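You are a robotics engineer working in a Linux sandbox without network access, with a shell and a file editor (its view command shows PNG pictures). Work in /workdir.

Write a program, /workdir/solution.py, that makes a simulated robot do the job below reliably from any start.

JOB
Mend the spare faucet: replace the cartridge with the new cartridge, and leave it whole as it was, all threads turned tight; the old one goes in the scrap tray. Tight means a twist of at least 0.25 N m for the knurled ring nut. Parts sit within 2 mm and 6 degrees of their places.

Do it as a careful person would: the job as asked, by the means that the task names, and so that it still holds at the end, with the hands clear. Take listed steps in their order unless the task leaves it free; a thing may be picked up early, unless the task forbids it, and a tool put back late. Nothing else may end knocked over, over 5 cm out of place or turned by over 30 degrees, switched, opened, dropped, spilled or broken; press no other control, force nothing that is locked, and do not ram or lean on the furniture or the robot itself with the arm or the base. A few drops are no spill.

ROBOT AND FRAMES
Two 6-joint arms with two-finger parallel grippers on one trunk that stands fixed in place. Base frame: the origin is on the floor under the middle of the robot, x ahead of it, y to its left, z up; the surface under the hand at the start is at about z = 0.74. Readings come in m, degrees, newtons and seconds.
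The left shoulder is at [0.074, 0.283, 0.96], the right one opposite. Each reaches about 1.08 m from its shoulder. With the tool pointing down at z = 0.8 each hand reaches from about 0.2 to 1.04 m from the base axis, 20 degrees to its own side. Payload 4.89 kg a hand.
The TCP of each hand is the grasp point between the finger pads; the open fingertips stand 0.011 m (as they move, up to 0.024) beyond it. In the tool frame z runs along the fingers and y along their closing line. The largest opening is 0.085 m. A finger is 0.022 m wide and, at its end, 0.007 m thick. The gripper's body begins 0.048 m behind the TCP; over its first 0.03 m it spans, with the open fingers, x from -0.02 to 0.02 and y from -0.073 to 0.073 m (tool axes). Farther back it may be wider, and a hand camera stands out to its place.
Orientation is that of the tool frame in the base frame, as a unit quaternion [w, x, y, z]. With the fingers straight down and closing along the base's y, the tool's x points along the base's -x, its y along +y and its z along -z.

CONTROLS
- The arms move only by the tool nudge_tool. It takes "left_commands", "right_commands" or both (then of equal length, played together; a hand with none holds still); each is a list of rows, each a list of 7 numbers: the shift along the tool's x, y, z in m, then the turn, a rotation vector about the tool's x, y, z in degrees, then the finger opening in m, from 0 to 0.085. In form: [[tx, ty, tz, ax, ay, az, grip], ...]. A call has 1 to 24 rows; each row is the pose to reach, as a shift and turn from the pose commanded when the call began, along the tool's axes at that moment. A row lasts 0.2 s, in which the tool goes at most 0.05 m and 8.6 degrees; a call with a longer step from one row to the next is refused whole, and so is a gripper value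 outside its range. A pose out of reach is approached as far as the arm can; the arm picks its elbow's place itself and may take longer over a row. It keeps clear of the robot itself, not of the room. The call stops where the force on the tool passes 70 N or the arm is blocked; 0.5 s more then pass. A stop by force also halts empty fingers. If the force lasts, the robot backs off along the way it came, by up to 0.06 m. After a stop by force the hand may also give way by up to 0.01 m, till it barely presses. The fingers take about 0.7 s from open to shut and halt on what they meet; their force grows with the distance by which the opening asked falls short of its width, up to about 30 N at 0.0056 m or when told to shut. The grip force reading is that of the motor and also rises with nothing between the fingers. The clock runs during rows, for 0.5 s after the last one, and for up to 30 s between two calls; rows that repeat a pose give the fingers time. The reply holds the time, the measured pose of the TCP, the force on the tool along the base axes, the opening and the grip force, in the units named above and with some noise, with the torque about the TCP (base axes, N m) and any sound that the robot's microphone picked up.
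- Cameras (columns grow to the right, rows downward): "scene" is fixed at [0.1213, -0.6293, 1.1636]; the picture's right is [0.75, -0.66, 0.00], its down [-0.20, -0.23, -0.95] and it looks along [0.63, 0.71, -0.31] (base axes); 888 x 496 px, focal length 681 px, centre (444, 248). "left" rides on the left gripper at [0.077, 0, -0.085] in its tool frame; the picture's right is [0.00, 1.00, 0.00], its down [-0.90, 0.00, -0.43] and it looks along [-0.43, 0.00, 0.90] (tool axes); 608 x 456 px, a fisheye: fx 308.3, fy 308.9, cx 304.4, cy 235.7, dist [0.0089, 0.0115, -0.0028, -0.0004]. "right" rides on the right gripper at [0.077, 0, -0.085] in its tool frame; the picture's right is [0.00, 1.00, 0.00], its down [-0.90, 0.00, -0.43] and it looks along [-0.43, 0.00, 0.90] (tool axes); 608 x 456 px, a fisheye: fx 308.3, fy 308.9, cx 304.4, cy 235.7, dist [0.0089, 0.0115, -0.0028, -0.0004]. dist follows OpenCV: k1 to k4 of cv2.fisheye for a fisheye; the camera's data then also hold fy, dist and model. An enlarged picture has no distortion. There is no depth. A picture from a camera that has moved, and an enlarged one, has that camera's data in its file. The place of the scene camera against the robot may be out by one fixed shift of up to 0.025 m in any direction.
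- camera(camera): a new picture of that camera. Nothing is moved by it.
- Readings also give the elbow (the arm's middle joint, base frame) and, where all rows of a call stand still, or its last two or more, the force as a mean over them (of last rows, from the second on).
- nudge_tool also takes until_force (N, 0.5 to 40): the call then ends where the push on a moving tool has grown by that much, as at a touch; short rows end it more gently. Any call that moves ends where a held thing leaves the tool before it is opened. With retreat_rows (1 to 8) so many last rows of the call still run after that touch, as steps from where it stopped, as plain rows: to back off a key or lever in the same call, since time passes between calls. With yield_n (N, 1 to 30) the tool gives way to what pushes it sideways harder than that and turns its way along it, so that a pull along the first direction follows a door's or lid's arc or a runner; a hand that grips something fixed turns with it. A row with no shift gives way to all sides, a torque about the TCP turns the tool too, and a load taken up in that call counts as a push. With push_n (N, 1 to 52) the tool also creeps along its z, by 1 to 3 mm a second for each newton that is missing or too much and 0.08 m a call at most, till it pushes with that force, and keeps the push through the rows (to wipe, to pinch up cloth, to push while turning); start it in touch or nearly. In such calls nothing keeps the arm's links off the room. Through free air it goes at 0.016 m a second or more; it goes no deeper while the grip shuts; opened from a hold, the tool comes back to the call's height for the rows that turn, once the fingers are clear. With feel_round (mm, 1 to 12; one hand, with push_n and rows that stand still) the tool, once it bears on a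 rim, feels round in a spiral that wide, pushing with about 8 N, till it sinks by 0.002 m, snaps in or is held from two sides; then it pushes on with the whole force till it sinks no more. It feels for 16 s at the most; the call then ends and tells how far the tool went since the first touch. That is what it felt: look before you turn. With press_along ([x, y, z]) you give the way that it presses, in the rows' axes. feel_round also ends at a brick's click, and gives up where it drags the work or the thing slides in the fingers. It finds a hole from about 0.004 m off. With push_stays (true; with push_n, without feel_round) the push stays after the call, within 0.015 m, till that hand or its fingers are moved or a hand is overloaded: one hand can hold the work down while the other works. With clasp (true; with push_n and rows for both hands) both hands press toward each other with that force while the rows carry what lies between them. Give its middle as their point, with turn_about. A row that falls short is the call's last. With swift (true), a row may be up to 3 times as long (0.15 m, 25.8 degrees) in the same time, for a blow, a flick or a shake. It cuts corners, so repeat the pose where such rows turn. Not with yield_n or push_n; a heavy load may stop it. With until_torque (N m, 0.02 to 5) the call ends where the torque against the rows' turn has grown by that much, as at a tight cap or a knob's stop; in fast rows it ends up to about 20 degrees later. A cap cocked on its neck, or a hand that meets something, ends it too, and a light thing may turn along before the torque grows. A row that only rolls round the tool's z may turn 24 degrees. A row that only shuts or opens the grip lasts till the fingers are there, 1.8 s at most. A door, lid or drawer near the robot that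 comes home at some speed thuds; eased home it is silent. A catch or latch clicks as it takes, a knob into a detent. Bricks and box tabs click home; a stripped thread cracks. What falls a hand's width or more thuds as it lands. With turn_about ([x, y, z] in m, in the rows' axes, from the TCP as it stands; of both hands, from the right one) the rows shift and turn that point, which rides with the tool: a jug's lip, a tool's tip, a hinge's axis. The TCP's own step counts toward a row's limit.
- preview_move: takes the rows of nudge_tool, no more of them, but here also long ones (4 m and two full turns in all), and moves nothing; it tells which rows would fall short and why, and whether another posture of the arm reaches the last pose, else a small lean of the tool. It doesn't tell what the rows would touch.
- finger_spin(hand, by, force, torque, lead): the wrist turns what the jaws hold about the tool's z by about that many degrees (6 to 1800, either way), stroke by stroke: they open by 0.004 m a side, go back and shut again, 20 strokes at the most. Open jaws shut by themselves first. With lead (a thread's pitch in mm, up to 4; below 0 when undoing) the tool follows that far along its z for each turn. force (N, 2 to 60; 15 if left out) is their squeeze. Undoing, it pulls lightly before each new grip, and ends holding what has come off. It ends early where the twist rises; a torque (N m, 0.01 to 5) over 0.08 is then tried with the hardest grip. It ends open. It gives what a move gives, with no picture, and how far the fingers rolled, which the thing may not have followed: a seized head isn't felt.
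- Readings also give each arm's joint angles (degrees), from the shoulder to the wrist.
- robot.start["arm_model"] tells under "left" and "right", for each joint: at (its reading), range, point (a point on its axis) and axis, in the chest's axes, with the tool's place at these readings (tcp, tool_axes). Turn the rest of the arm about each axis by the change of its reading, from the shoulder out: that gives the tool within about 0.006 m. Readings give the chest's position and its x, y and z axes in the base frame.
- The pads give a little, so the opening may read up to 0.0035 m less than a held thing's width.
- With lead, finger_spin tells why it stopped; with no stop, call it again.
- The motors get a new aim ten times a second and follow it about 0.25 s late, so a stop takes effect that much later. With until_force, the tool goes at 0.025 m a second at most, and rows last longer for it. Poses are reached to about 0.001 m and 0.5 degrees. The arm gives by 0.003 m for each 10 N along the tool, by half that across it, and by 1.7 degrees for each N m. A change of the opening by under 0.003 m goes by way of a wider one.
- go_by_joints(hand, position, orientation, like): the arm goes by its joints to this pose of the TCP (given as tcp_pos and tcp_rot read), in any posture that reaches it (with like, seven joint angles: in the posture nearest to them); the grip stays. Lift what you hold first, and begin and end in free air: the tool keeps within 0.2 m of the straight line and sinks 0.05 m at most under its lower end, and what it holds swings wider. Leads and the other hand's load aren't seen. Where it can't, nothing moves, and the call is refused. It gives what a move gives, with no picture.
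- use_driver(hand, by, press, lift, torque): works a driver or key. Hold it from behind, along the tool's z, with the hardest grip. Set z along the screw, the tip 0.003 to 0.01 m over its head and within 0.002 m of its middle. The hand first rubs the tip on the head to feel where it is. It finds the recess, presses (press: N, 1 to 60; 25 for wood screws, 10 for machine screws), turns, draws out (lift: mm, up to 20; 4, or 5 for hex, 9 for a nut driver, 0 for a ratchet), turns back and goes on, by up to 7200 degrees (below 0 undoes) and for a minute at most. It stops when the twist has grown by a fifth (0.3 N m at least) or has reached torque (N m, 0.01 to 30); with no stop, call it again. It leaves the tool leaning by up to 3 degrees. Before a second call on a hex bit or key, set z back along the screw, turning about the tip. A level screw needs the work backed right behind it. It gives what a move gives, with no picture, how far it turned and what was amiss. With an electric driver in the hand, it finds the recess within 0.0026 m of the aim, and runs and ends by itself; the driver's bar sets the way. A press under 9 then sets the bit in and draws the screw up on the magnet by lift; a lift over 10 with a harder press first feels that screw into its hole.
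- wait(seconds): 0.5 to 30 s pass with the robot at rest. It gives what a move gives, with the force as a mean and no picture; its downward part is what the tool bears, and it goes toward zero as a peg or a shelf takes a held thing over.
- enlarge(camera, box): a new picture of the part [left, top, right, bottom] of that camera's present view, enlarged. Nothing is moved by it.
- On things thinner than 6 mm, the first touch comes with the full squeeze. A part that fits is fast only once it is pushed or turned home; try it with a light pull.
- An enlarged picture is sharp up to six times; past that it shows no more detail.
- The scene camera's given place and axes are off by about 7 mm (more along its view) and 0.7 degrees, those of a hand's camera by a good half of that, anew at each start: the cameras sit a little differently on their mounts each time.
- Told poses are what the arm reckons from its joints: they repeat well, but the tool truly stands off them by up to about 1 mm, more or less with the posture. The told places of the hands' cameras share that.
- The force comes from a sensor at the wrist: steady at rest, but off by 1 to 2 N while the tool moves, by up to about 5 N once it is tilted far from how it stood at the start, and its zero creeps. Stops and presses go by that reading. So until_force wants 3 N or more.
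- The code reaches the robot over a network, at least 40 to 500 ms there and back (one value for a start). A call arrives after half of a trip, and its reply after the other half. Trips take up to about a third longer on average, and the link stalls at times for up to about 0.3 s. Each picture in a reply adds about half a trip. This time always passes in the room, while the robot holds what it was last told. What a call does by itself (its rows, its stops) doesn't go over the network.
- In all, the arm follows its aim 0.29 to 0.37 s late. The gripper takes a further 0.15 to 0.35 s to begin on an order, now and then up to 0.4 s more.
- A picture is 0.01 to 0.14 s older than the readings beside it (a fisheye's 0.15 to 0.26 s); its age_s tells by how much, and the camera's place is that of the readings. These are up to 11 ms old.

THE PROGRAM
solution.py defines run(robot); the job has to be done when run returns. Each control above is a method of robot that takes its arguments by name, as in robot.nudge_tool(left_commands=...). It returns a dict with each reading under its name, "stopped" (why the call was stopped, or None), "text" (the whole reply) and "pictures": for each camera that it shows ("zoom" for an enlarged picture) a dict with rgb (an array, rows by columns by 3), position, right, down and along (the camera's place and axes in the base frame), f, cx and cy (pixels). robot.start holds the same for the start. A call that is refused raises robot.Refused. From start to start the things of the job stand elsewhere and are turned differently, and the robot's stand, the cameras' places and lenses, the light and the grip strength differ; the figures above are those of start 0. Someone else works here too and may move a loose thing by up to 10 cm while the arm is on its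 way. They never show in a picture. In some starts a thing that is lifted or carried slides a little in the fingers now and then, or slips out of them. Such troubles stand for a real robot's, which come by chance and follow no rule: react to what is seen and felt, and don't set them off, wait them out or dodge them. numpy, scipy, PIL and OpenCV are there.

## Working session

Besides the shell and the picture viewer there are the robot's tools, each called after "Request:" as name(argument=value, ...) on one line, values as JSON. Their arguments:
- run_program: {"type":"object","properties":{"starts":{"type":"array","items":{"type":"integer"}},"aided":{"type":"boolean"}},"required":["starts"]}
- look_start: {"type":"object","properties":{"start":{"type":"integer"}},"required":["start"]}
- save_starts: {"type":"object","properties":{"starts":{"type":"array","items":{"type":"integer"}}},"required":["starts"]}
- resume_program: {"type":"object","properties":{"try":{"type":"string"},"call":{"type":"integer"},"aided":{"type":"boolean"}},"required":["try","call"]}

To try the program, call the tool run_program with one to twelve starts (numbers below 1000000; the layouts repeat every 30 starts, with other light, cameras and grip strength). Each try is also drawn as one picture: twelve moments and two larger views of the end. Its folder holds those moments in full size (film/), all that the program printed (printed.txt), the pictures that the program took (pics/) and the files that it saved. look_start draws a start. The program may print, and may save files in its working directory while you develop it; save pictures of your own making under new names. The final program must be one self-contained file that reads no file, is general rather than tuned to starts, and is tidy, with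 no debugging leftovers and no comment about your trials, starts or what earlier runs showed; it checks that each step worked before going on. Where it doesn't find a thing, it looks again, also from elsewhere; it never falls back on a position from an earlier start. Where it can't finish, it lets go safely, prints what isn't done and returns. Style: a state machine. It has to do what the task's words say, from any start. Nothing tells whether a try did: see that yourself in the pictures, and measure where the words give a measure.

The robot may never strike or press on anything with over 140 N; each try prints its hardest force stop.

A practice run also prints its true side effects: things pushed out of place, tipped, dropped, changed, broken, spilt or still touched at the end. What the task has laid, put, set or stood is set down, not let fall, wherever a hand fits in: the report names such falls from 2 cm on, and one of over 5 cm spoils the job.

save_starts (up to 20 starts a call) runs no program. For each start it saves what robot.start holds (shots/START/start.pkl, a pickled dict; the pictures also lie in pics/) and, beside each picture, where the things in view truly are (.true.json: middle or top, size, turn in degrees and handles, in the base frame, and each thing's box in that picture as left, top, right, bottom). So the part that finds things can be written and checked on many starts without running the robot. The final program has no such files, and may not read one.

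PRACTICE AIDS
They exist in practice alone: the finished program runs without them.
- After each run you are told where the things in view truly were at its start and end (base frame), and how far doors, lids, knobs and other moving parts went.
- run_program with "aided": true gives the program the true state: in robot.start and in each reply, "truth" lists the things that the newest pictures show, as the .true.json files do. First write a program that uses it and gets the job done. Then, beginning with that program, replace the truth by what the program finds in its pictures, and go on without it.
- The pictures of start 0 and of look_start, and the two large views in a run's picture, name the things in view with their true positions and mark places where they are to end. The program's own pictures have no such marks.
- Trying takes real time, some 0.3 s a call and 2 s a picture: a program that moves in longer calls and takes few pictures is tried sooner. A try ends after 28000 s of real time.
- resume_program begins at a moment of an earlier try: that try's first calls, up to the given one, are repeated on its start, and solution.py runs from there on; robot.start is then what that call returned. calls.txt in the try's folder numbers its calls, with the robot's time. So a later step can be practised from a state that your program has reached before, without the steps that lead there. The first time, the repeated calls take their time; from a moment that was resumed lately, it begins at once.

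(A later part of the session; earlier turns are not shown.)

```bash
cd /workdir && cat src/p3_view.py src/p4_find.py
```

```text
# ---------------------------------------------------------------- pictures

def sample(image, uv):
    """Bilinear values of an image at an array of (column, row) places."""
    flat = np.ascontiguousarray(uv, np.float32).reshape(-1, 2)
    padded = np.zeros(((len(flat) // 1024 + 1) * 1024, 2), np.float32)
    padded[:len(flat)] = flat
    values = cv2.remap(image, padded.reshape(-1, 1024, 2), None, cv2.INTER_LINEAR, borderMode=cv2.BORDER_CONSTANT)
    return values.reshape(len(padded), -1)[:len(flat)].reshape(uv.shape[:-1] + image.shape[2:])


class View:
    """A picture with its camera, and the things that may stand before what it is to show."""

    def __init__(self, picture, mount=None, screens=()):
        self.data, self.rgb, self.screens = picture, picture['rgb'], list(screens)
        axes = Rotation.from_matrix(np.transpose([picture[key] for key in ('right', 'down', 'along')])).as_matrix()
        self.told = Pose(picture['position'], axes)
        self.camera = self.told * (mount or Pose())
        self.fisheye = picture.get('model') == 'fisheye'
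        self.focal = float(picture['f']), float(picture['fy' if self.fisheye else 'f'])
        self.centre = float(picture['cx']) - 0.5, float(picture['cy']) - 0.5
        self.size = np.array(self.rgb.shape[1::-1])
        self.fields = {}

    def pixels(self, x, y, z):
        """Column and row of places given along the camera's axes."""
        if self.fisheye:
            across = np.sqrt(x * x + y * y) + 1e-9
            angle = np.arctan2(across, z)
            square, (k1, k2, k3, k4) = angle * angle, map(float, self.data['dist'])
            factor = angle * (1 + square * (k1 + square * (k2 + square * (k3 + square * k4)))) / across
        else:
            factor = 1 / np.maximum(z, 1e-4)
        return self.centre[0] + self.focal[0] * x * factor, self.centre[1] + self.focal[1] * y * factor

    def project(self, points, camera=None):
        return np.stack(self.pixels(*np.moveaxis((camera or self.camera).local(points), -1, 0)), -1)

    def shows(self, uv, margin=3):
        inside = ((uv > margin) & (uv < self.size - 1 - margin)).all(-1)
        return inside & (np.linalg.norm(uv - self.centre, axis=-1) < 335) if self.fisheye else inside

    def screened(self, points):
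        hidden = np.zeros(len(points), bool)
        for shape, pose in self.screens:
            hidden |= shape.hides(pose.local(points), pose.local(self.camera.p))
        return hidden

    def scale(self, point):
        """Pixels for each metre at that point."""
        return self.focal[0] / length(point - self.camera.p)

    def field(self, blur=0.0):
        """Edge strength and direction as a double-angle vector, free of contrast and its sign."""
        blur = round(blur * 2) / 2 if blur < 3 else round(blur)
        if not self.fields:
            smooth = cv2.GaussianBlur(np.log(self.rgb.astype(np.float32) + 16), (0, 0), 0.9)
            gx, gy = (cv2.Sobel(smooth, -1, *order, scale=1 / 8) for order in ((1, 0), (0, 1)))
            xx, yy, xy = (gx * gx).sum(2), (gy * gy).sum(2), (gx * gy).sum(2)
            self.relief = np.sqrt(xx + yy)
            around = cv2.GaussianBlur(xx + yy, (0, 0), 2.5) + 0.035 ** 2
            self.fields[0] = np.dstack([xx - yy, 2 * xy]) / (0.5 * (xx + yy) + around)[..., None]
        if blur not in self.fields:
            self.fields[blur] = cv2.GaussianBlur(self.fields[0], (0, 0), blur) * math.hypot(1, blur / 1.3)
        return self.fields[blur]

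    def edges(self, shape, pose, spacing):
        """The shape's edge points that this picture shows, and their directions, in the shape's frame."""
        points, along = shape.edges(pose.local(self.camera.p), spacing)
        placed = pose.carry(points)
        uv = self.project(placed)
        step = np.linalg.norm(self.project(placed + MM * along @ pose.R.T) - uv, axis=1)
        keep = self.shows(uv) & (step > 0.25 * MM * self.scale(pose.p))
        keep[keep] = ~self.screened(placed[keep])
        return points[keep], along[keep]

    def normals(self, points, along):
        uv = self.project(points)
        step = self.project(points + 0.5 * MM * along) - uv
        step /= np.linalg.norm(step, axis=-1, keepdims=True) + 1e-9
        return uv, np.stack([-step[..., 1], step[..., 0]], -1)

    def response(self, uv, normal, blur=0.0):
        """How well the picture's edges at uv run across these normals."""
        field = sample(self.field(blur), uv)
        nx, ny = normal[..., 0], normal[..., 1]
        return field[..., 0] * (nx * nx - ny * ny) + field[..., 1] * 2 * nx * ny


def match(views, shape, pose):
    """The share of the shape's edges that the pictures bear out."""
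    found = []
    for view in views:
        points, along = view.edges(shape, pose, 1.5 * MM)
        if len(points):
            uv, normal = view.normals(pose.carry(points), along @ pose.R.T)
            offsets = np.linspace(-1, 1, 3) * max(0.7, 0.25 * MM * view.scale(pose.p))
            found += list(view.response(uv[:, None] + offsets[:, None] * normal[:, None], normal[:, None]).max(1))
    return float(np.clip(np.array(found) / 0.7, -0.3, 1).mean()) if len(found) >= 30 * len(views) else 0.0


def adjust(scene, spread, reaches, spacing=1.5 * MM):
    """Fits parameters so that shapes lie on the pictures' edges.

    scene(x) lists (view, camera, shape, pose); x starts at zero with the given spread.
    Each of the reaches is one round, with edges sought so far to either side."""
    spread = np.array(spread, float)
    x = np.zeros(len(spread))
    for reach in reaches:
        marks = []
        for view, camera, shape, pose in scene(x):
            view.camera = camera
            points, along = view.edges(shape, pose, spacing)
            uv, normal = view.normals(pose.carry(points), along @ pose.R.T)
            span = max(1.5, reach * view.scale(pose.p))
            offsets = np.arange(-math.ceil(2 * span), math.ceil(2 * span) + 1) * 0.5
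            profile = view.response(uv[:, None] + offsets[:, None] * normal[:, None], normal[:, None], 0.5)
            peak = np.clip((profile * np.exp(-0.7 * (offsets / span) ** 2)).argmax(1), 1, len(offsets) - 2)
            before, top, after = (profile[np.arange(len(uv)), peak + k] for k in (-1, 0, 1))
            offset = offsets[peak] + np.clip(0.25 * (after - before) / np.maximum(2 * top - before - after, 1e-3), -1, 1)
            weight = np.clip(top - 0.15, 0, 0.6)
            marks.append((points, normal, uv + offset[:, None] * normal, weight, span))

        def misses(values):
            return np.concatenate([((view.project(pose.carry(points), camera) - target) * normal).sum(1)
                                   for (view, camera, _, pose), (points, normal, target, _, _) in zip(scene(values), marks)])

        weight = np.concatenate([mark[3] for mark in marks])
        width = np.concatenate([np.full(len(mark[3]), max(0.6, 0.4 * mark[4])) for mark in marks])
        miss = misses(x)
        slope = np.transpose([(misses(x + 0.01 * step) - miss) / 0.01 for step in np.diag(spread)])
        change = np.zeros(len(x))
        for _ in range(6):
            trust = 0.1 * weight / (1 + ((miss + slope @ change) / width) ** 2) ** 2
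            change = -np.linalg.solve((slope.T * trust) @ slope + np.eye(len(x)), slope.T @ (trust * miss) + x / spread)
        x = x + change * spread
    for view, camera, _, _ in scene(x):
        view.camera = camera
    return x


# ---------------------------------------------------------------- finding things in pictures

def sweep(view, points, along, shifts, blur):
    """The score of a set of edge points for each of many shifts."""
    ends = [view.camera.local(points + step * along).astype(np.float32) for step in (0, MM)]
    scores = []
    for chunk in np.array_split((shifts @ view.camera.R).astype(np.float32), 1 + len(shifts) // 500):
        (u, v), (du, dv) = (view.pixels(*(end[:, k] + chunk[:, k, None] for k in range(3))) for end in ends)
        du, dv = du - u, dv - v
        field = cv2.remap(view.field(blur), u, v, cv2.INTER_LINEAR)
        response = (field[..., 0] * (dv * dv - du * du) - field[..., 1] * 2 * du * dv) / (du * du + dv * dv + 1e-9)
        scores.append(np.minimum(response, 1).mean(1))
    return np.concatenate(scores)


def thinned(points, along, count):
    keep = np.unique(np.linspace(0, len(points) - 1, count).astype(int))
    return points[keep], along[keep]


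def grid(xs, ys, zs=(0.0,)):
    return np.stack(np.meshgrid(xs, ys, zs, indexing='ij'), -1).reshape(-1, 3)


def best(scored):
    return max(scored, key=lambda pair: pair[0])


def distinct(scored, apart, count):
    """The best of (score, pose) pairs, leaving out those that lie close to a better one."""
    kept = []
    for score, pose in sorted(scored, key=lambda pair: -pair[0]):
        if len(kept) < count and all(length(pose.p - other.p) > apart for _, other in kept):
            kept.append((score, pose))
    return kept


def scan(view, shape, rests, shifts, step, count):
    """Likely poses of a shape: any of the rest poses at any of the shifts, which lie that step apart."""
    shifts = shifts[view.shows(view.project(shifts + UP * TABLE), 8)]
    if not len(shifts):
        return []
    blur = 0.6 * step * view.scale(np.median(shifts, 0) + UP * TABLE)
    scored = []
    for rest in rests:
        points, along = thinned(*shape.edges(rest.local(rest.p + UP), 2 * MM), 70)
        scores = sweep(view, rest.carry(points), along @ rest.R.T, shifts, blur)
        scored += [(scores[i], rest.shifted(shifts[i])) for i in np.argsort(-scores)[:12 * count]]
    return [pose for _, pose in distinct(scored, 3 * step, count)]


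def settle(views, shape, pose, spread, reaches=(2.0, 1.2, 0.7), axes=np.eye(3)):
    """The fitted (match, pose); spread is the doubt in its shift (mm) and turn (degrees) along the axes."""
    free = np.flatnonzero(spread)
    units = np.array([MM, MM, MM, 1, 1, 1])

    def posed(x):
        change = np.zeros(6)
        change[free] = x
        return pose.shifted(axes @ change[:3], axes @ change[3:])

    spacing = max(1.5 * MM, 2.5 / views[0].scale(pose.p))
    fitted = posed(adjust(lambda x: [(view, view.camera, shape, posed(x)) for view in views], (units * spread)[free],
                          np.array(reaches) * MM, spacing))
    return match(views, shape, fitted), fitted


def seek(views, shape, guesses, reach, spread, tries=2, axes=np.eye(3), rises=(0.0,)):
    """The best (match, pose) within reach of the guesses, along the first two of the axes."""
    step = max(reach / 12, 1.2 * MM, 1.5 / views[0].scale(guesses[0].p))
    ticks = np.arange(-round(reach / step), round(reach / step) + 1) * step
    shifts = grid(ticks, ticks, rises) @ axes.T
    scored = []
    for guess in guesses:
        scores = np.zeros(len(shifts))
        for view in views:
            points, along = view.edges(shape, guess, 2 * MM)
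            if len(points) >= 15:
                points, along = thinned(points, along, 160 // len(views))
                scores += sweep(view, guess.carry(points), along @ guess.R.T, shifts, 0.6 * step * view.scale(guess.p))
        if scores.any():
            scored += distinct([(scores[i], guess.shifted(shifts[i])) for i in np.argsort(-scores)[:12]], 3 * step, 2)
    reaches = (max(2.0, 1.5 * step / MM), 1.6, 1.0, 0.7)
    return best([(0.0, guesses[0])] + [settle(views, shape, pose, spread, reaches, axes)
                                       for _, pose in sorted(scored, key=lambda pair: -pair[0])[:tries]])


def turned(pose, angles):
    return [pose.shifted(0, [0, 0, angle]) for angle in angles]


def leant(part, pose, angles):
    """The part's pose tipped about its middle to all sides."""
    middle = pose.carry(part.middle)
    spins = [about_z(side) @ [angle, 0, 0] for angle in angles for side in range(0, 360, 60)]
    return [Pose(middle, turn(spin) @ pose.R) * Pose(-part.middle) for spin in spins]


def polish(views, shape, found, spread, variants, axes=np.eye(3)):
    """Tries to better a (match, pose) by fitting again from variants of the pose."""
    for _ in range(3):
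        better = best(settle(views, shape, pose, spread, (1.4, 1.0, 0.7), axes) for pose in variants(found[1]))
        if better[0] < found[0] + 0.015:
            return best([found, better])
        found = better
    return found


def fit_faucet(view, shape, guess, reach, doubt=0.3):
    """The faucet's (match, pose) near a guess; doubt is that in its height, in mm."""
    spread = [5, 5, doubt, 0, 0, 3]
    found = seek([view], shape, turned(guess, (-6, -3, 0, 3, 6)), reach, spread)
    return found if found[0] > 0.8 else polish([view], shape, found, spread, lambda pose: turned(pose, (-2, 2)))


def restarts(view, part, sideways=None):
    """Variants of a part's pose along the ways in which one picture leaves most doubt."""
    def variants(pose):
        ray = (pose.p - view.camera.p) / length(pose.p - view.camera.p)
        poses = [pose.shifted(ray * step * MM) for step in (-4, 4)]
        if part.period:
            poses += [pose * Pose(R=about_z(angle)) for angle in (-4, -2, 2, 4)]
        if sideways is not None:
            poses += [pose.shifted(0, sideways * angle) for angle in (-4, 4)]
        return poses
    return variants


def fit_part(views, part, guesses, reach, tilt=0.0, tries=3, rises=(0.0,)):
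    """A part's (match, pose) near the guesses; tilt is the doubt in its lean, in degrees."""
    spread = [5, 5, 4, tilt, tilt, 5]
    found = seek(views, part.shape, guesses, reach, spread, tries, rises=rises)
    if found[0] < 0.35:
        return found
    if part.period == 180:
        spins = [found[1] * Pose(R=about_z(angle)) for angle in part.yaws(10)]
        found = seek(views, part.shape, spins, 0, spread, 4)
    return polish(views, part.shape, found, spread, restarts(views[0], part))


def fit_fixture(view, shape, yaws, xs, ys):
    """The pose of a large thing that stands on the table within these spans, or None."""
    guesses = scan(view, shape, turned(Pose(UP * TABLE), yaws), grid(np.arange(*xs, 0.008), np.arange(*ys, 0.008)),
                   0.008, 4)
    score, pose = best([(0.0, None)] + [seek([view], shape, turned(guess, (-2, 0, 2)), 0.02, [6, 6, 2, 0, 0, 3], 1)
                                        for guess in guesses])
    return pose if score > 0.4 else None


def blobs(view, known):
    """(strength, point) of places below the camera with edges of all directions that no known (shape, pose) explains."""
    height, eye = TABLE + 0.018, view.camera.p
    ticks = np.arange(-300, 300) * MM
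    points = grid(eye[0] + ticks, eye[1] + ticks, [height]).reshape(600, 600, 3)
    uv = view.project(points)
    top = cv2.GaussianBlur(np.log(sample(view.rgb, uv).astype(np.float32) + 16), (0, 0), 1.2)
    explained = view.screened(points[2::5, 2::5].reshape(-1, 3)).reshape(120, 120).repeat(5, 0).repeat(5, 1)
    for shape, pose in known:
        rays = pose.carry(shape.edges(pose.local(eye), 2 * MM)[0]) - eye
        cells = np.clip(rays[:, :2] * (height - eye[2]) / rays[:, 2:] / MM + 300, 0, 599).astype(int)
        explained[cells[:, 0], cells[:, 1]] = True
    explained = cv2.dilate(explained.astype(np.uint8), np.ones((9, 9))) > 0
    gx, gy = (cv2.Sobel(top, -1, *order, scale=1 / 8) for order in ((1, 0), (0, 1)))
    xx, yy, xy = (gx * gx).sum(2), (gy * gy).sum(2), (gx * gy).sum(2)
    weight = (view.shows(uv, 6) & ~explained) / (np.sqrt(xx + yy) + 0.06) ** 2
    total, *aligned = (cv2.GaussianBlur(term * weight, (0, 0), 12) for term in (xx + yy, xx - yy, 2 * xy))
    strength = total - np.hypot(*aligned)
    peaks = (strength == cv2.dilate(strength, np.ones((35, 35)))) & (strength > 0.02)
    return list(zip(strength[peaks], points[peaks]))


def fit_rests(views, part, rests, point, reach):
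    """The best (match, pose) near a point for each way of lying among these rest poses."""
    placed = [rest.shifted(point * [1, 1, 0]) for rest in rests]
    return [seek(views, part.shape, list(alike), reach, [5, 5, 5, 8, 8, 8], 3, rises=(0.0, 0.006, 0.012))
            for _, alike in itertools.groupby(placed, key=lambda rest: tuple(np.round(rest.R[2], 1)))]


def identify(views, part, point, reach):
    """The (match, pose) of a part that lies near a point in any way: flat, on edge, raised or leaning."""
    found = fit_rests(views, part, part.rests, point, reach)
    if best(found)[0] < 0.72 and part is not LEVER:
        slanted = [part.resting(about_z(yaw) @ turn([0, tilt, 0]))
                   for tilt in (45, 68, 112, 135) for yaw in range(0, 360, 20)]
        found += fit_rests(views, part, slanted, point, reach)
    for _, pose in sorted(found, key=lambda pair: -pair[0])[:3]:
        if best(found)[0] < 0.85:
            found.append(seek(views, part.shape, leant(part, pose, (12, 24)), 0.01, [5, 5, 5, 8, 8, 8], 3,
                              rises=(-0.004, 0.0, 0.004, 0.008)))
    score, pose = best([best(found), fit_part(views, part, [best(found)[1]], 0, tilt=5)])
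    return score, rested(part, pose)


def rested(part, pose):
    """The pose made exact if the part stands or lies nearly flat, and kept out of the table."""
    axis = pose.R[:, 2]
    for flat in (UP, -UP, (axis - UP * axis[2]) / (length(axis[:2]) + 1e-9)):
        if axis @ flat > math.cos(math.radians(5)):
            pose = Pose(pose.carry(part.middle), aligning(axis, flat) @ pose.R) * Pose(-part.middle)
    return pose.shifted(UP * max(0, TABLE - pose.carry(part.shape.hull)[:, 2].min()))


def warmth(views, part, pose, rings):
    """How much more red than blue the rings (radius, height) on a part are, from -1 to 1; None if they are hidden."""
    angle = np.radians(np.arange(0, 360, 10))
    points = np.vstack([np.c_[r * np.cos(angle), r * np.sin(angle), z + 0 * angle] for r, z in rings]) * MM
    tints = []
    for view in views:
        facing = pose.carry(points[~part.shape.hides(points, pose.local(view.camera.p))])
        uv = view.project(facing[~view.screened(facing)])
        red, _, blue = sample(view.rgb, uv[view.shows(uv)]).astype(float).T
        tints += list((red - blue) / (red + blue + 10))
    return float(np.median(tints)) if len(tints) >= 8 else None


def right_colour(views, part, pose):
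    """The new cartridge is blue, the old one brown and the nut golden."""
    if part in (DOME, LEVER):
        return True
    rings = [(17, 14.4), (17, 18.1), (24.1, 8)] if part is NUT else [(17.6, height) for height in (6, 10, 14, 18)]
    tint = warmth(views, part, pose, rings)
    return tint is None or (tint < 0.12) == (part is NEW)


def fit_tray(view):
    """The pose of the red scrap tray with x along its length, if all of it is in view."""
    step, xs, ys = 0.003, np.arange(0.3, 1.1, 0.003), np.arange(-0.7, 0.7, 0.003)
    uv = view.project(grid(xs, ys, [TABLE + 0.018])).reshape(len(xs), len(ys), 2)
    red, green, blue = np.moveaxis(sample(view.rgb, uv).astype(float), -1, 0)
    mask = (red > 1.6 * np.maximum(green, blue) + 8) & view.shows(uv)
    mask = cv2.morphologyEx(mask.astype(np.uint8), cv2.MORPH_CLOSE, np.ones((3, 3), np.uint8))
    for contour in sorted(cv2.findContours(mask, cv2.RETR_EXTERNAL, cv2.CHAIN_APPROX_SIMPLE)[0],
                          key=cv2.contourArea, reverse=True)[:2]:
        corners = cv2.boxPoints(cv2.minAreaRect(contour))[:, ::-1] * step + [xs[0], ys[0]]
        short, long = sorted((corners[1] - corners[0], corners[2] - corners[1]), key=length)
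        if abs(length(short) - 0.11) < 0.018 and abs(length(long) - 0.13) < 0.018:
            return Pose([*corners.mean(0), TABLE], about_z(bearing(long)))
    return None
```

```bash
cd /workdir && cat src/p5_hand.py src/p6_plan.py
```

```text
# ---------------------------------------------------------------- the hands

DOWN = np.diag([-1.0, 1.0, -1.0])
TRAVEL = TABLE + 0.2
LOOKOUT = TABLE + 0.34
REACH = 0.888
WRIST = 162


class Setback(Exception):
    """A step didn't work and may be tried again."""


class Dropped(Setback):
    """The held part has left the fingers."""


def tool_pose(position, yaw=0.0, lean=(0, 0, 0)):
    """A tool pose with the fingers down, turned by yaw and then tipped by the rotation vector lean."""
    return Pose(position, turn(lean) @ about_z(yaw) @ DOWN)


def tool_lean(pose):
    return turn_vector(aligning(-UP, pose.R[:, 2]))


def tool_yaw(pose):
    return bearing(turn(-tool_lean(pose)) @ -pose.R[:, 0])


def finger_blocks(width):
    """Spans in mm of the palm and the fingers in the tool frame."""
    half, tip = width / MM / 2, 24 - 13 * (width / 0.085) ** 2.8
    blocks = [((-21, 21), (-73, 73), (-90, -46))]
    for side in (-1, 1):
        for x, inner, outer, end in ((11.5, half - 0.5, half + 8, tip), (14, half + 6, half + 20, tip - 20),
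                                     (20, half + 4, min(73, half + 38), tip - 42)):
            blocks.append(((-x, x), sorted((side * inner, side * outer)), (-60, end)))
    return blocks


@functools.lru_cache
def hand_blocks(width):
    """Spans in m of the fingers, the palm, the wrist and the camera."""
    return np.array(finger_blocks(width) + [((-42, 42), (-45, 45), (-90, -76)), ((40, 102), (-25, 25), (-90, -72))]) * MM


@functools.lru_cache
def hand_corners(grip):
    """The corners of the hand, both shut on that grip and open."""
    return np.array([corner for width in (grip.width, grip.opening) for block in hand_blocks(width)
                     for corner in itertools.product(block[0], block[1], block[2, 1:])])


def clearance(tool, width, points):
    """The gap between points and the hand as it comes along its z to that pose."""
    spans, local = hand_blocks(width), tool.local(points)[:, None]
    gaps = np.maximum(np.maximum(spans[:, :2, 0] - local[..., :2], local[..., :2] - spans[:, :2, 1]), 0)
    return np.hypot(gaps[..., 0], gaps[..., 1])[local[..., 2] < spans[:, 2, 1]].min(initial=1.0)


class Hand:
    """One arm with its gripper and camera."""

    def __init__(self, robot, side, readings):
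        self.robot, self.side, self.readings = robot, side, readings
        self.sign = 1 if side == 'left' else -1
        self.base = np.add(robot.start['chest position'], robot.start['arm_model'][side]['point'][0])
        self.lens = View(robot.start['pictures'][side])
        self.bracket = self.pose.inverse() * self.lens.told
        self.mount = None
        self.opening = 0.085
        self.load = self.grip = self.grasp = self.grasp_width = None
        self.snapped = False

    # ------------------------------------------------------------ readings and reach

    def read(self, name):
        return np.array(self.readings[f'{self.side}_{name}'], float)

    @property
    def pose(self):
        w, x, y, z = self.read('tcp_rot')
        return Pose(self.read('tcp_pos'), Rotation.from_quat([x, y, z, w]).as_matrix())

    @property
    def width(self):
        return float(self.read('width'))

    @property
    def push(self):
        return float(self.read('contact_force')[2])

    @property
    def twist(self):
        return float(self.read('ft_torque')[2])

    @property
    def awkward(self):
        """Whether it holds a part otherwise than by the grip for fitting."""
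        return bool(self.load) and self.grip is not self.load.grip

    def heading(self, point):
        """The bearing of the arm's plane with the wrist over that point."""
        line = (point - self.base)[:2]
        return bearing(line) + self.sign * math.degrees(math.asin(0.133 / max(length(line), 0.2)))

    def posture(self, pose):
        """The axes of the arm's plane, and the centres of the wrist's outer and inner joint, for a tool pose."""
        outer = pose.p - 0.242 * pose.R[:, 2]
        plane = about_z(self.heading(outer))
        link = np.cross(pose.R[:, 2], plane[:, 1])
        return plane, outer, outer - 0.1 * link / length(link)

    def wrist(self, pose):
        """How far the wrist is rolled from the middle of its range in that pose."""
        _, outer, inner = self.posture(pose)
        return bearing((inner - outer) @ pose.R)

    def manages(self, pose, obstacles):
        """Whether the arm can take up the pose, with its wrist clear of the table, the obstacles and the other arm."""
        plane, outer, inner = self.posture(pose)
        forearm = inner + self.sign * 0.133 * plane[:, 1]
        return (0.25 < length(forearm - self.base) < 0.812 and abs(self.wrist(pose)) < 145
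                and inner[2] > TABLE + 0.11 and outer[0] > 0.22 and self.sign * outer[1] > -0.2
                and all(np.linalg.norm(obstacles - joint, axis=1).min() > 0.085 for joint in (outer, inner, forearm)))

    def reaches(self, point):
        return 0.25 < length((point - self.base)[:2]) < REACH

    def over(self, point, height=TRAVEL):
        """The place at that height and within reach that is nearest to being over the point."""
        line = (point - self.base)[:2]
        return np.append(point[:2] - line * max(0, 1 - (REACH - 0.002) / length(line)), height)

    # ------------------------------------------------------------ moving

    def note(self, reply):
        self.readings.update(reply)
        self.snapped |= any('heard' in line and 'snap' in line for line in reply['text'].splitlines())
        if self.load and self.width < self.grasp_width / 2:
            part, self.load = self.load, None
            raise Dropped(f'the {part.name} slipped out of the fingers')
        return reply

    def play(self, rows, **options):
        """Plays rows of (shift, turn); tells whether a touch or a twist ended them."""
        commands = [[*map(float, shift), *map(float, spin), float(self.opening)] for shift, spin in rows]
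        reply = self.note(self.robot.nudge_tool(**{f'{self.side}_commands': commands}, **options))
        if reply['stopped'] and not options:
            raise Setback(f"the {self.side} arm was stopped: {reply['stopped']}")
        return bool(reply['stopped'])

    def wait(self):
        self.note(self.robot.wait(seconds=0.5))

    def line(self, start, goal, step):
        """Poses that lead to the goal, the way round that the wrist can turn."""
        (yaw, lean), (goal_yaw, goal_lean) = ((tool_yaw(pose), tool_lean(pose)) for pose in (start, goal))
        before, after = (bearing(self.posture(pose)[0][:, 0]) + self.wrist(pose) for pose in (start, goal))
        swing = after - before + wrap(goal_yaw - yaw - after + before)
        count = math.ceil(max(length(goal.p - start.p) / step, (abs(swing) + length(goal_lean - lean)) / 8, 0.5))
        return [tool_pose(start.p + t * (goal.p - start.p), yaw + t * swing, lean + t * (goal_lean - lean))
                for t in np.arange(1, count + 1) / count]

    def go(self, *goals, step=0.035, touch=None):
        """Moves through the goals; tells whether it touched something on the way."""
        start = self.pose
        path = [pose for ends in zip((start, *goals), goals) for pose in self.line(*ends, step)]
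        while path:
            steps = [start.inverse() * pose for pose in path[:24]]
            rows = list(itertools.takewhile(lambda row: length(row[1]) < 165, ((s.p, turn_vector(s.R)) for s in steps)))
            if self.play(rows, **({'until_force': touch} if touch else {})):
                return True
            start, path = path[len(rows) - 1], path[len(rows):]
        if length(self.pose.p - goals[-1].p) > 0.012:
            raise Setback(f'the {self.side} arm fell short of its goal')
        return False

    def travel(self, goal):
        """Moves to the goal by way of the height at which nothing is in the way."""
        ends = self.pose, goal
        level = TRAVEL + 0.06 * (self.awkward or any(length(tool_lean(pose)) > 30 for pose in ends))
        vias = [pose.shifted(UP * (level - pose.p[2])) for pose in ends if pose.p[2] < level - 0.006]
        self.go(*vias, goal, step=0.03 if self.load else 0.04)

    def sink(self, depth, step=2.5 * MM):
        """Lowers the commanded pose (raises it if below zero), also against a contact, and lets the force settle."""
        count = math.ceil(abs(depth) / step)
        shift = -depth * self.pose.R[2]
        self.play([(shift * min(1, k / count), (0, 0, 0)) for k in range(1, count + 3)])

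    def back_out(self, step):
        """Draws back the way the fingers point, and on up to the height of travel."""
        if self.pose.p[2] < TRAVEL - 0.006:
            back = self.pose * Pose(-UP * min(0.055, TRAVEL - self.pose.p[2]))
            self.go(back, back.shifted(UP * (TRAVEL - back.p[2])), step=step)

    def roll(self, angle, advance=0.0, rate=24, **options):
        """Rolls about the tool's z, clockwise from above, and goes along it."""
        count = max(1, math.ceil(abs(angle) / rate))
        return self.play([((0, 0, advance * k / count), (0, 0, angle * k / count)) for k in range(1, count + 1)],
                         **options)

    def fingers(self, opening):
        self.opening = opening
        self.play([((0, 0, 0), (0, 0, 0))])

    def take(self, part, grip, grasp):
        """Notes that the fingers hold the part by that grip; grasp is its pose in the tool frame."""
        self.load, self.grip, self.grasp, self.grasp_width = part, grip, grasp, self.width

    def release(self):
        self.load = None
        self.fingers(self.grip.opening)

    def rest(self):
        self.travel(tool_pose([0.5, 0.44 * self.sign, LOOKOUT]))

    def look(self, points=None, screens=()):
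        """The camera's whole view, or an enlarged one of those points; screens may stand before what it is to show."""
        self.wait()
        if points is None:
            picture = self.note(self.robot.camera(camera=self.side))['pictures'][self.side]
        else:
            uv = self.lens.project(points, self.pose * self.bracket * (self.mount or Pose()))
            middle, half = (uv.min(0) + uv.max(0)) / 2, np.clip(np.ptp(uv, axis=0).max() / 2 + 10, 55, 228)
            corner = np.clip(middle - half, 0, self.lens.size - 2 * half)
            box = [int(value) for value in (*corner, *(corner + 2 * half))]
            picture = self.note(self.robot.enlarge(camera=self.side, box=box))['pictures']['zoom']
        fingers = Shape(*[Block(*spans, 'none') for spans in finger_blocks(self.width)])
        return View(picture, self.mount, [(fingers, self.pose), *screens])


# ---------------------------------------------------------------- planning grasps
# Costs are on one scale, on which a degree of needless turning counts about one.

PAD = 15 * MM
PAD_SPOTS = grid(np.arange(-8, 9, 4), [0], [12, 16, 20]) * MM
APPROACH = 0.05


def cheapest(options, surcharge):
    """The option with the least total among (cost, option) pairs; the slower surcharge is worked out only as needed."""
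    least, chosen = math.inf, None
    for cost, option in sorted(options, key=lambda pair: pair[0]):
        if cost >= least:
            break
        total = cost + surcharge(option)
        if total < least:
            least, chosen = total, option
    return chosen


def crowding(gap):
    return math.inf if gap < 2.5 * MM else 2e4 * max(0, 0.012 - gap)


def fitting_pose(part, place, spin=0):
    """The tool's pose for holding the part from straight above it."""
    return place * Pose(part.grip.point + UP * PAD, about_z(spin) @ DOWN)


def plan_from_above(hand, part, place, obstacles, yaw):
    """A tool pose on a standing part, clear of the obstacles and turned from that yaw as little as may be, or None."""
    spins = np.arange(0, 360, 180) if part.period else np.arange(0, 360, 15) + yaw - place.yaw
    tools = [fitting_pose(part, place, spin) for spin in spins if place.tilt < 35]
    options = [(abs(wrap(tool_yaw(tool) - yaw)) + 400 * abs(tool.R[2, 1])
                + 200 * (part is LEVER and tool.R[:, 0] @ place.R[:, 0] > 0), tool)
               for tool in tools if abs(hand.wrist(tool)) < WRIST + 6]
    return cheapest(options, lambda tool: crowding(clearance(tool, part.grip.opening, obstacles)))


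def stance_costs(part, grip, grasp):
    """How poor each of the part's stances is for setting it down when it is held so."""
    tool, ups = grasp.inverse(), part.stance_ups
    gap = (tool.carry(hand_corners(grip)) @ ups.T).min(0) + part.stance_heights - TABLE
    part_tilt, tool_tilt = np.degrees(np.arccos(np.clip([ups[:, 2], -ups @ tool.R[:, 2]], -1, 1)))
    return (1.5 * part_tilt + (tool_tilt / 10) ** 2 + 30 * np.maximum(0, tool_tilt - 65)
            + 4e4 * np.maximum(0, 2 * MM - gap))


def closing_lines(grip, place):
    """The nearly level directions in which the fingers can shut on that grip."""
    axis = place.R[:, 2]
    if grip.line is None:
        lines = [turn(axis * angle) @ about_z(bearing(axis))[:, 1] for angle in range(0, 360, 15)]
    else:
        lines = [place.R @ grip.line * side for side in (-1, 1)]
    return [line for line in lines if abs(line[2]) < 0.5]


def slanted_grasps(part, place):
    """(cost, (grip, tool pose)) for all ways to hold a lying part that keep the hand off what it lies on."""
    floor = min(place.carry(part.shape.hull)[:, 2].min(), TABLE + 0.012) + 1.5 * MM
    for grip in part.spare_grips:
        for line, pitch in itertools.product(closing_lines(grip, place), range(-65, 66, 5)):
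            level = about_z(bearing(line) - 90)
            axes = aligning(level[:, 1], line) @ level @ DOWN @ turn([0, pitch, 0])
            for pad in PAD_SPOTS:
                tool = Pose(place.carry(grip.point) - axes @ pad, axes)
                if tool.carry(hand_corners(grip))[:, 2].min() > floor:
                    strain = (pitch / 10) ** 2 + 40 * abs(line[2]) + 2.5 * length(pad - UP * PAD) / MM
                    yield strain + stance_costs(part, grip, tool.inverse() * place).min(), (grip, tool)


def fits_round(part, place, grip, tool):
    """Whether the hand touches the part only with its pads."""
    return clearance(tool, grip.width + 3 * MM, place.carry(part.shape.hull)) > 0


def access(hand, grip, tool, obstacles):
    """The cost of bringing the open hand down and along its fingers to that pose."""
    near = tool * Pose(-UP * APPROACH)
    if not (hand.manages(tool, obstacles) and hand.manages(near, obstacles)):
        return math.inf
    close = obstacles[np.linalg.norm(obstacles - tool.p, axis=1) < 0.3]
    way = [tool, *(near.shifted(UP * rise) for rise in (0.02, 0.045, 0.07, 0.1))]
    return crowding(min(clearance(pose, grip.opening, close) for pose in way))


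def plan_slanted(hands, part, place, obstacles, whim):
    """The (hand, grip, tool pose) that lets a badly lying part be set down best, or None; whim(hand, tool) adds cost."""
    options = [(cost + whim(hand, tool), (hand, grip, tool))
               for cost, (grip, tool) in slanted_grasps(part, place) for hand in hands]
    return cheapest(options, lambda plan: access(*plan, obstacles) if fits_round(part, place, *plan[1:]) else math.inf)


def sequels(part, stance):
    """A few unlike (grip, tool pose) among the best for turning the part further up from that stance."""
    found, limit = [], math.inf
    for cost, (grip, tool) in sorted(slanted_grasps(part, stance), key=lambda pair: pair[0]):
        if cost < limit and all(np.trace(tool.R.T @ other.R) < 1.5 for _, other in found):
            if fits_round(part, stance, grip, tool):
                found.append((grip, tool))
                limit = min(limit, cost + 20)
    return found


def plan_place(hands, hand, stance, view, wish, obstacles):
    """A pose in that stance for the hand's load: on bare table near the wished place, with room to take it again."""
    part, to_tool, lying = hand.load, hand.grasp.inverse(), stance.tilt > 80
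    view.field()
    relief = cv2.dilate(view.relief, np.ones((3, 3)))
    hull = stance.carry(part.shape.hull)[::3] * [1, 1, 0]
    patch = grid(*[np.arange(-0.15, 0.15, 0.004)] * 2)
    patch = patch[cKDTree(hull).query(patch)[0] < 0.035] + UP * TABLE
    around, room = cKDTree(obstacles * [1, 1, 0]), 0.04 if stance.tilt < 5 else 0.06
    following = sequels(part, stance) if lying else []

    def surcharge(spot):
        tool, uv = spot * stance * to_tool, view.project(spot.carry(patch))
        if not (view.shows(uv).all() and hand.manages(tool, obstacles)):
            return math.inf
        if lying and not any(access(other, grip, spot * pose, obstacles) == 0
                             for grip, pose in following for other in hands):
            return math.inf
        return (1500 * max(0, np.percentile(sample(relief, uv), 98) - 0.05)
                + 5e3 * max(0, room - around.query(spot.carry(hull))[0].min())
                + crowding(clearance(tool, hand.grip.opening, obstacles) - 0.008)
                + 1000 * max(0, view.screened(spot.carry(patch[::8])).mean() - 0.1))

    options = []
    for yaw in range(-180, 180, 10):
        tool = Pose(wish * [1, 1, 0], about_z(yaw)) * stance * to_tool
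        cost = 0.4 * abs(hand.wrist(tool)) + 100 * abs(tool.R[0, 2]) + abs(yaw) * (part is LEVER and stance.tilt < 5)
        options += [(cost + 300 * length((spot - wish)[:2]), Pose(spot, about_z(yaw)))
                    for spot in grid(np.arange(0.36, 0.66, 0.02), np.arange(-0.28, 0.29, 0.02))]
    spot = cheapest(options, surcharge)
    return spot and spot * stance
```

```bash
cd /workdir && sed -n 1,360p src/p7_job.py
```

```text
# ---------------------------------------------------------------- the job

LOOKOUTS = [(0.66, 0.06), (0.66, 0.3), (0.68, -0.28), (0.45, 0.18), (0.45, -0.18), (0.8, 0.18), (0.8, -0.16),
            (0.5, 0.5), (0.5, -0.52), (0.8, 0.45), (0.8, -0.45), (0.36, 0.0)]
FIXTURES = [(LEAFLET, range(-18, 19, 3), (0.7, 1.02), (-0.25, 0.25)),
            (PARTS_TRAY, range(-24, 25, 3), (0.5, 0.95), (0.15, 0.6))]
TIGHT = 0.45
PATIENCE = 16


class Unfinished(Exception):
    """The job cannot be carried on."""


def box_round(point, radius):
    return point + grid((-radius, radius), (-radius, radius))


class Job:
    """A state machine: each state is a method that returns the next one."""

    def __init__(self, robot):
        readings = dict(robot.start)
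        self.troubles = Setback, robot.Refused
        self.hands = [Hand(robot, side, readings) for side in ('left', 'right')]
        self.hand = self.hands[1]
        self.faucet = self.tray = self.part = None
        self.fixtures = []
        self.fitted = [OLD, NUT, DOME, LEVER]
        self.places = {}
        self.hints = {}
        self.scrapped = False
        self.setbacks = collections.Counter()
        self.tried = []

    def run(self):
        state = self.choose
        while state:
            try:
                state = state()
            except self.troubles as trouble:
                print(f'{state.__name__}: {trouble}')
                state = self.recover(trouble)
            except Unfinished as trouble:
                print(f'Stopping: {trouble}.')
                state = self.finish

    # ------------------------------------------------------------ states

    def recover(self, trouble):
        """Books a setback and picks the state that follows it."""
        self.setbacks[self.part] += 1
        if isinstance(trouble, Dropped):
            self.hints[self.part] = self.hand.pose.p
        if self.setbacks[self.part] > PATIENCE + 4:
            return self.finish
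        return self.park if self.hand.load else self.withdraw

    def withdraw(self):
        """Opens the empty fingers and backs them out."""
        hand = self.hand
        if hand.opening <= max(0, hand.width - MM):
            hand.fingers(min(0.085, hand.width + 0.02))
        hand.back_out(0.012)
        return self.choose

    def choose(self):
        """Picks the part that is next to be moved."""
        if self.faucet is None:
            return self.look_round
        if OLD in self.fitted:
            astray = [part for part in ASSEMBLY[len(self.fitted):]
                      if part not in self.places or self.on_faucet(self.places[part])]
            self.part = astray[0] if astray else self.fitted[-1]
        elif not self.scrapped and self.setbacks[OLD] < PATIENCE:
            self.part = OLD
        elif self.fitted != ASSEMBLY:
            self.part = ASSEMBLY[len(self.fitted)]
        else:
            return self.inspect
        if self.setbacks[self.part] > PATIENCE:
            raise Unfinished(f'too many setbacks with the {self.part.name}')
        return self.grasp if self.part in self.fitted or self.part in self.places else self.search

    def look_round(self):
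        """Finds the faucet and the large things that the hands have to keep clear of."""
        view = next(self.lookouts(LOOKOUTS[0]))
        found = [(shape, fit_fixture(view, shape, *spans)) for shape, *spans in FIXTURES]
        self.fixtures = [(shape, pose) for shape, pose in found if pose]
        self.search_faucet()
        return self.choose

    def search(self):
        """Looks for the part: on the faucet if it was lost there, then all over the table."""
        part = self.part
        hint = self.hints.get(part, np.array(LOOKOUTS[1]))
        place = self.seen_on_faucet(part) if length(hint[:2] - self.faucet.p[:2]) < 0.05 else None
        guesses = (guess for view in self.lookouts(hint) for guess in self.likely_places(view, hint))
        place = place or next(filter(None, map(self.examine, guesses)), None)
        if place is None:
            self.setbacks[part] += PATIENCE // 3
            raise Setback(f'the {part.name} is nowhere to be seen')
        self.places[part] = place
        return self.choose

    def grasp(self):
        """Takes hold of a standing part from above, looking at it from there and again between the open fingers."""
        part = self.part
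        place = self.faucet * part.seat if part in self.fitted else self.places[part]
        hand = self.employ(place.p, prefer='right' if part is OLD else 'left')
        hand.opening, above = part.grip.opening, None
        for _ in range(5):
            goal = self.plan_grasp(place)
            if goal is None:
                return self.turn_up
            if above and length((goal.p - above.p)[:2]) < 0.01 and abs(wrap(tool_yaw(goal) - tool_yaw(above))) < 15:
                break
            above = goal.shifted(UP * max(TRAVEL - goal.p[2], 0.035))
            hand.travel(above)
            place = self.locate(place, [self.look_at(place)])
        else:
            raise Setback(f'the {part.name} does not keep its place')
        self.approach(goal)
        seen = self.locate(place, [self.look_at(place)])
        miss = (seen.p - place.p + goal.p - hand.pose.p) * [1, 1, 0]
        if length(miss) > 6 * MM or part.period and abs(wrap(seen.yaw - place.yaw, part.period)) > 10:
            raise Setback(f'the {part.name} is not between the fingers')
        if length(miss) > 1.2 * MM:
            hand.go(hand.pose.shifted(miss))
        backwards = part is LEVER and goal.R[:, 0] @ place.R[:, 0] > 0
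        self.shut_on(part.spare_grips[0] if backwards else part.grip, goal, place)
        return self.unscrew if part is NUT and self.on_faucet(place) else self.lift

    def turn_up(self):
        """Takes a part that lies badly, at such a slant that it can be set down better."""
        part = self.part
        self.setbacks[part] += 1
        hand, _, _ = self.plan_turning(self.hands)
        self.employ(hand.over(self.places[part].p), prefer=hand.side)
        place = self.locate(self.places[part], self.views_round(self.places[part]))
        _, grip, goal = self.plan_turning([hand])
        self.tried.append((hand, goal))
        hand.opening = grip.opening
        hand.travel((goal * Pose(-UP * APPROACH)).shifted(UP * 0.1))
        self.approach(goal)
        self.shut_on(grip, goal, place)
        return self.lift

    def unscrew(self):
        """Turns the nut off in long strokes, till a light pull finds it free."""
        hand = self.hand
        undone = 0 if NUT in self.fitted else 720
        hand.load = None
        for press in (4 * MM, 7 * MM, 10 * MM):
            hand.sink(press)
            hand.roll(-12, rate=2)
            hand.roll(-6, rate=6)
            loose = abs(hand.twist) < 0.2
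            hand.sink(-press)
            if loose:
                break
        for _ in range(8):
            stroke = WRIST - hand.wrist(hand.pose)
            hand.roll(-stroke, -PITCH * stroke / 360)
            undone += stroke
            if abs(hand.width - NUT.grip.width) > 3 * MM:
                raise Setback('the fingers have lost the nut')
            if undone > 900:
                before = hand.push
                hand.sink(-3 * MM)
                if hand.push - before > -2.5:
                    hand.take(NUT, NUT.grip, hand.grasp)
                    return self.lift
                hand.sink(3 * MM)
            hand.fingers(0.058)
            hand.roll(hand.wrist(hand.pose) + WRIST)
            hand.fingers(0.0)
        raise Setback('the nut does not come free')

    def lift(self):
        """Draws the part off gently, making sure that nothing else comes with it."""
        hand, part = self.hand, self.part
        start, before, fitted = hand.pose, hand.push, part in self.fitted
        if fitted:
            self.fitted.remove(part)
        place = self.places.pop(part, None)
        hand.sink(-14 * MM)
        if hand.push - before < -6:
            hand.go(start, step=2 * MM, touch=8)
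            hand.release()
            if fitted:
                self.fitted.append(part)
            else:
                self.places[part] = place
            raise Setback(f'the {part.name} does not come away')
        hand.back_out(0.02)
        if hand.awkward or OLD in self.fitted:
            return self.park
        if part is OLD:
            return self.scrap
        return self.fit if hand.reaches(self.faucet.p) else self.park

    def park(self):
        """Sets the held part down on a free spot of the table, as near upright as the way it is held allows."""
        hand, part = self.hand, self.part
        wish = np.array([max(0.43, self.faucet.p[0] - 0.21), 0.5 * self.faucet.p[1], TABLE])
        wish[1] += 0.07 * self.variation()
        hand.travel(tool_pose(hand.over(wish + [0.03, 0, 0], TRAVEL + 0.06 * hand.awkward)))
        view = hand.look(screens=[(part.shape, hand.pose * hand.grasp)])
        self.see_load(hand.look(self.load_points()))
        stance = part.stances[stance_costs(part, hand.grip, hand.grasp).argmin() if hand.awkward else 0]
        place = plan_place(self.hands, hand, stance, view, wish, self.obstacles())
        if place is None:
            raise Setback('there is no free spot on the table')
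        self.set_down(place)
        return self.withdraw

    def scrap(self):
        """Stands the old cartridge in the scrap tray, and looks that it stays there."""
        hand = self.hand
        for _ in range(4):
            aim = self.tray or self.search_tray()
            if length((hand.over(aim.p) - aim.p)[:2]) > 0.025:
                raise Setback('the scrap tray is out of reach')
            hand.travel(tool_pose(hand.over(aim.p)))
            self.tray = fit_tray(hand.look())
            if self.tray and length(self.tray.p - aim.p) < 0.01:
                self.see_load(hand.look(self.load_points()))
                held = hand.pose * hand.grasp
                self.set_down(Pose(hand.over(self.tray.p, TABLE), aligning(held.R[:, 2], UP) @ held.R))
                hand.back_out(0.012)
                self.see_scrap()
                return self.choose
        raise Setback('the scrap tray does not keep its place')

    def fit(self):
        """Lowers the held part onto the faucet, feeling round if it catches on a rim, and presses it home."""
        hand, part = self.hand, self.part
        self.see_load(self.over_faucet())
        held = hand.pose * hand.grasp
        twist = wrap(held.yaw - self.faucet.yaw, part.period) if part.period else 0.0
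        orientation = about_z(-twist) @ aligning(held.R[:, 2], UP) @ held.R
        seat = Pose((self.faucet * part.seat).p + UP * THREAD * (part is NUT), orientation)
        goal = seat * hand.grasp.inverse()
        hand.snapped = False
        hand.go(goal.shifted(UP * (part.entry + 7 * MM)), step=0.008)
        for offset in ((0, 0), (1, 0), (-1, 0), (0, 1), (0, -1), (2, 0), (-2, 0), (0, 2), (0, -2)):
            if self.slide_in(goal.shifted(self.faucet.R[:, :2] @ offset * MM)):
                break
        else:
            raise Setback(f'the {part.name} does not go on')
        before, depth = hand.push, 0.0
        while depth == 0 or part.snaps and not hand.snapped and depth < 12 * MM:
            hand.sink(5 * MM)
            depth += 5 * MM
        if hand.push - before < 3:
            raise Setback(f'there is nothing under the {part.name}')
        hand.sink(MM - depth)
        hand.release()
        self.hints[part] = self.faucet.p
        return self.tighten if part is NUT else self.check

    def tighten(self):
        """Runs the nut down with a light grip, then turns it tight in small steps."""
        hand = self.hand
        for _ in range(3):
            for _ in range(7):
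                hand.roll(hand.wrist(hand.pose) - WRIST)
                hand.fingers(NUT.grip.width - 3 * MM)
                hand.sink(1.5 * MM)
                snug = hand.roll(2 * WRIST, PITCH * WRIST / 180, rate=15, until_torque=0.15)
                hand.fingers(0.06)
                if snug:
                    break
                hand.sink(-1.5 * MM)
            else:
                break
            hand.roll(hand.wrist(hand.pose) - wrap(self.faucet.yaw - hand.heading(hand.pose.p)))
            if self.turn_tight():
                return self.check
        self.places[NUT] = self.faucet * NUT.seat
        raise Setback('the nut does not turn tight')

    def check(self):
        """Makes sure that the part sits where it belongs."""
        part, snapped = self.part, self.hand.snapped
        self.hand.back_out(0.02)
        place = self.seen_on_faucet(part)
        if place is None:
            raise Setback(f'the {part.name} is not on the faucet')
        off = (self.faucet * part.seat).inverse() * place
        askew = part.period and abs(wrap(off.yaw, part.period)) > 5
        silent = part.snaps and not snapped and self.setbacks[part] < 2
        if length(off.p) > 2.6 * MM or off.tilt > 4 or askew or silent:
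            self.places[part] = place
            raise Setback(f'the {part.name} is not home')
        self.fitted.append(part)
        return self.choose

    def inspect(self):
        """Makes sure that the old cartridge still stands in the tray."""
        self.part = OLD
        if self.scrapped:
            self.see_scrap()
        return self.finish

    def finish(self):
        """Lets go of everything, takes the hands away and tells what is left undone."""
        hand = self.hand
        for step in (self.park, self.park, self.lay_down, self.withdraw, hand.rest):
            try:
                if hand.load or step in (self.withdraw, hand.rest):
                    step()
            except self.troubles as trouble:
                self.setbacks[self.part] += 1
                print(f'While leaving: {trouble}')
        undone = [f'the {part.name} is not fitted anew' for part in ASSEMBLY
                  if OLD in self.fitted or part not in self.fitted]
        undone += ['the old cartridge is not in the scrap tray'] * (not self.in_tray())
        print('Not done: ' + '; '.join(undone) + '.' if undone else 'The faucet is mended.')
        return None

    # ------------------------------------------------------------ looking

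    def variation(self):
        """0 at first, then 1 and -1 as setbacks come, so that a step isn't repeated in just the same way."""
        return (self.setbacks[self.part] + 1) % 3 - 1

    def use(self, hand):
        if hand is not self.hand:
            self.hand.rest()
            self.hand = hand
        return hand

    def employ(self, point, prefer):
        """Brings in a hand that reaches the point, with its camera set true."""
        hands = [hand for hand in self.hands if hand.reaches(point)]
        if not hands:
            raise Setback('neither hand reaches that far')
        hand = self.use(max(hands, key=lambda hand: hand.side == prefer))
        if hand.mount is None:
            self.calibrate()
        return hand

    def things(self):
        """The (shape, pose) of the faucet, the fixtures and the scrap tray, as far as they are known."""
        things = [(faucet_shape(self.fitted), self.faucet), *self.fixtures, (SCRAP_TRAY, self.tray)]
        return [(shape, pose) for shape, pose in things if pose]

    def lookouts(self, hint):
        """Views of the table from one place after another, those near the hint first."""
        for x, y in sorted(LOOKOUTS, key=lambda post: length(np.subtract(post, hint[:2]))):
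            post = tool_pose([x, y, LOOKOUT])
            if not self.hand.load:
                self.use(self.hands[y < 0]).opening = 0.085
            if self.hand.reaches(post.p):
                self.hand.travel(post)
                view = self.hand.look()
```

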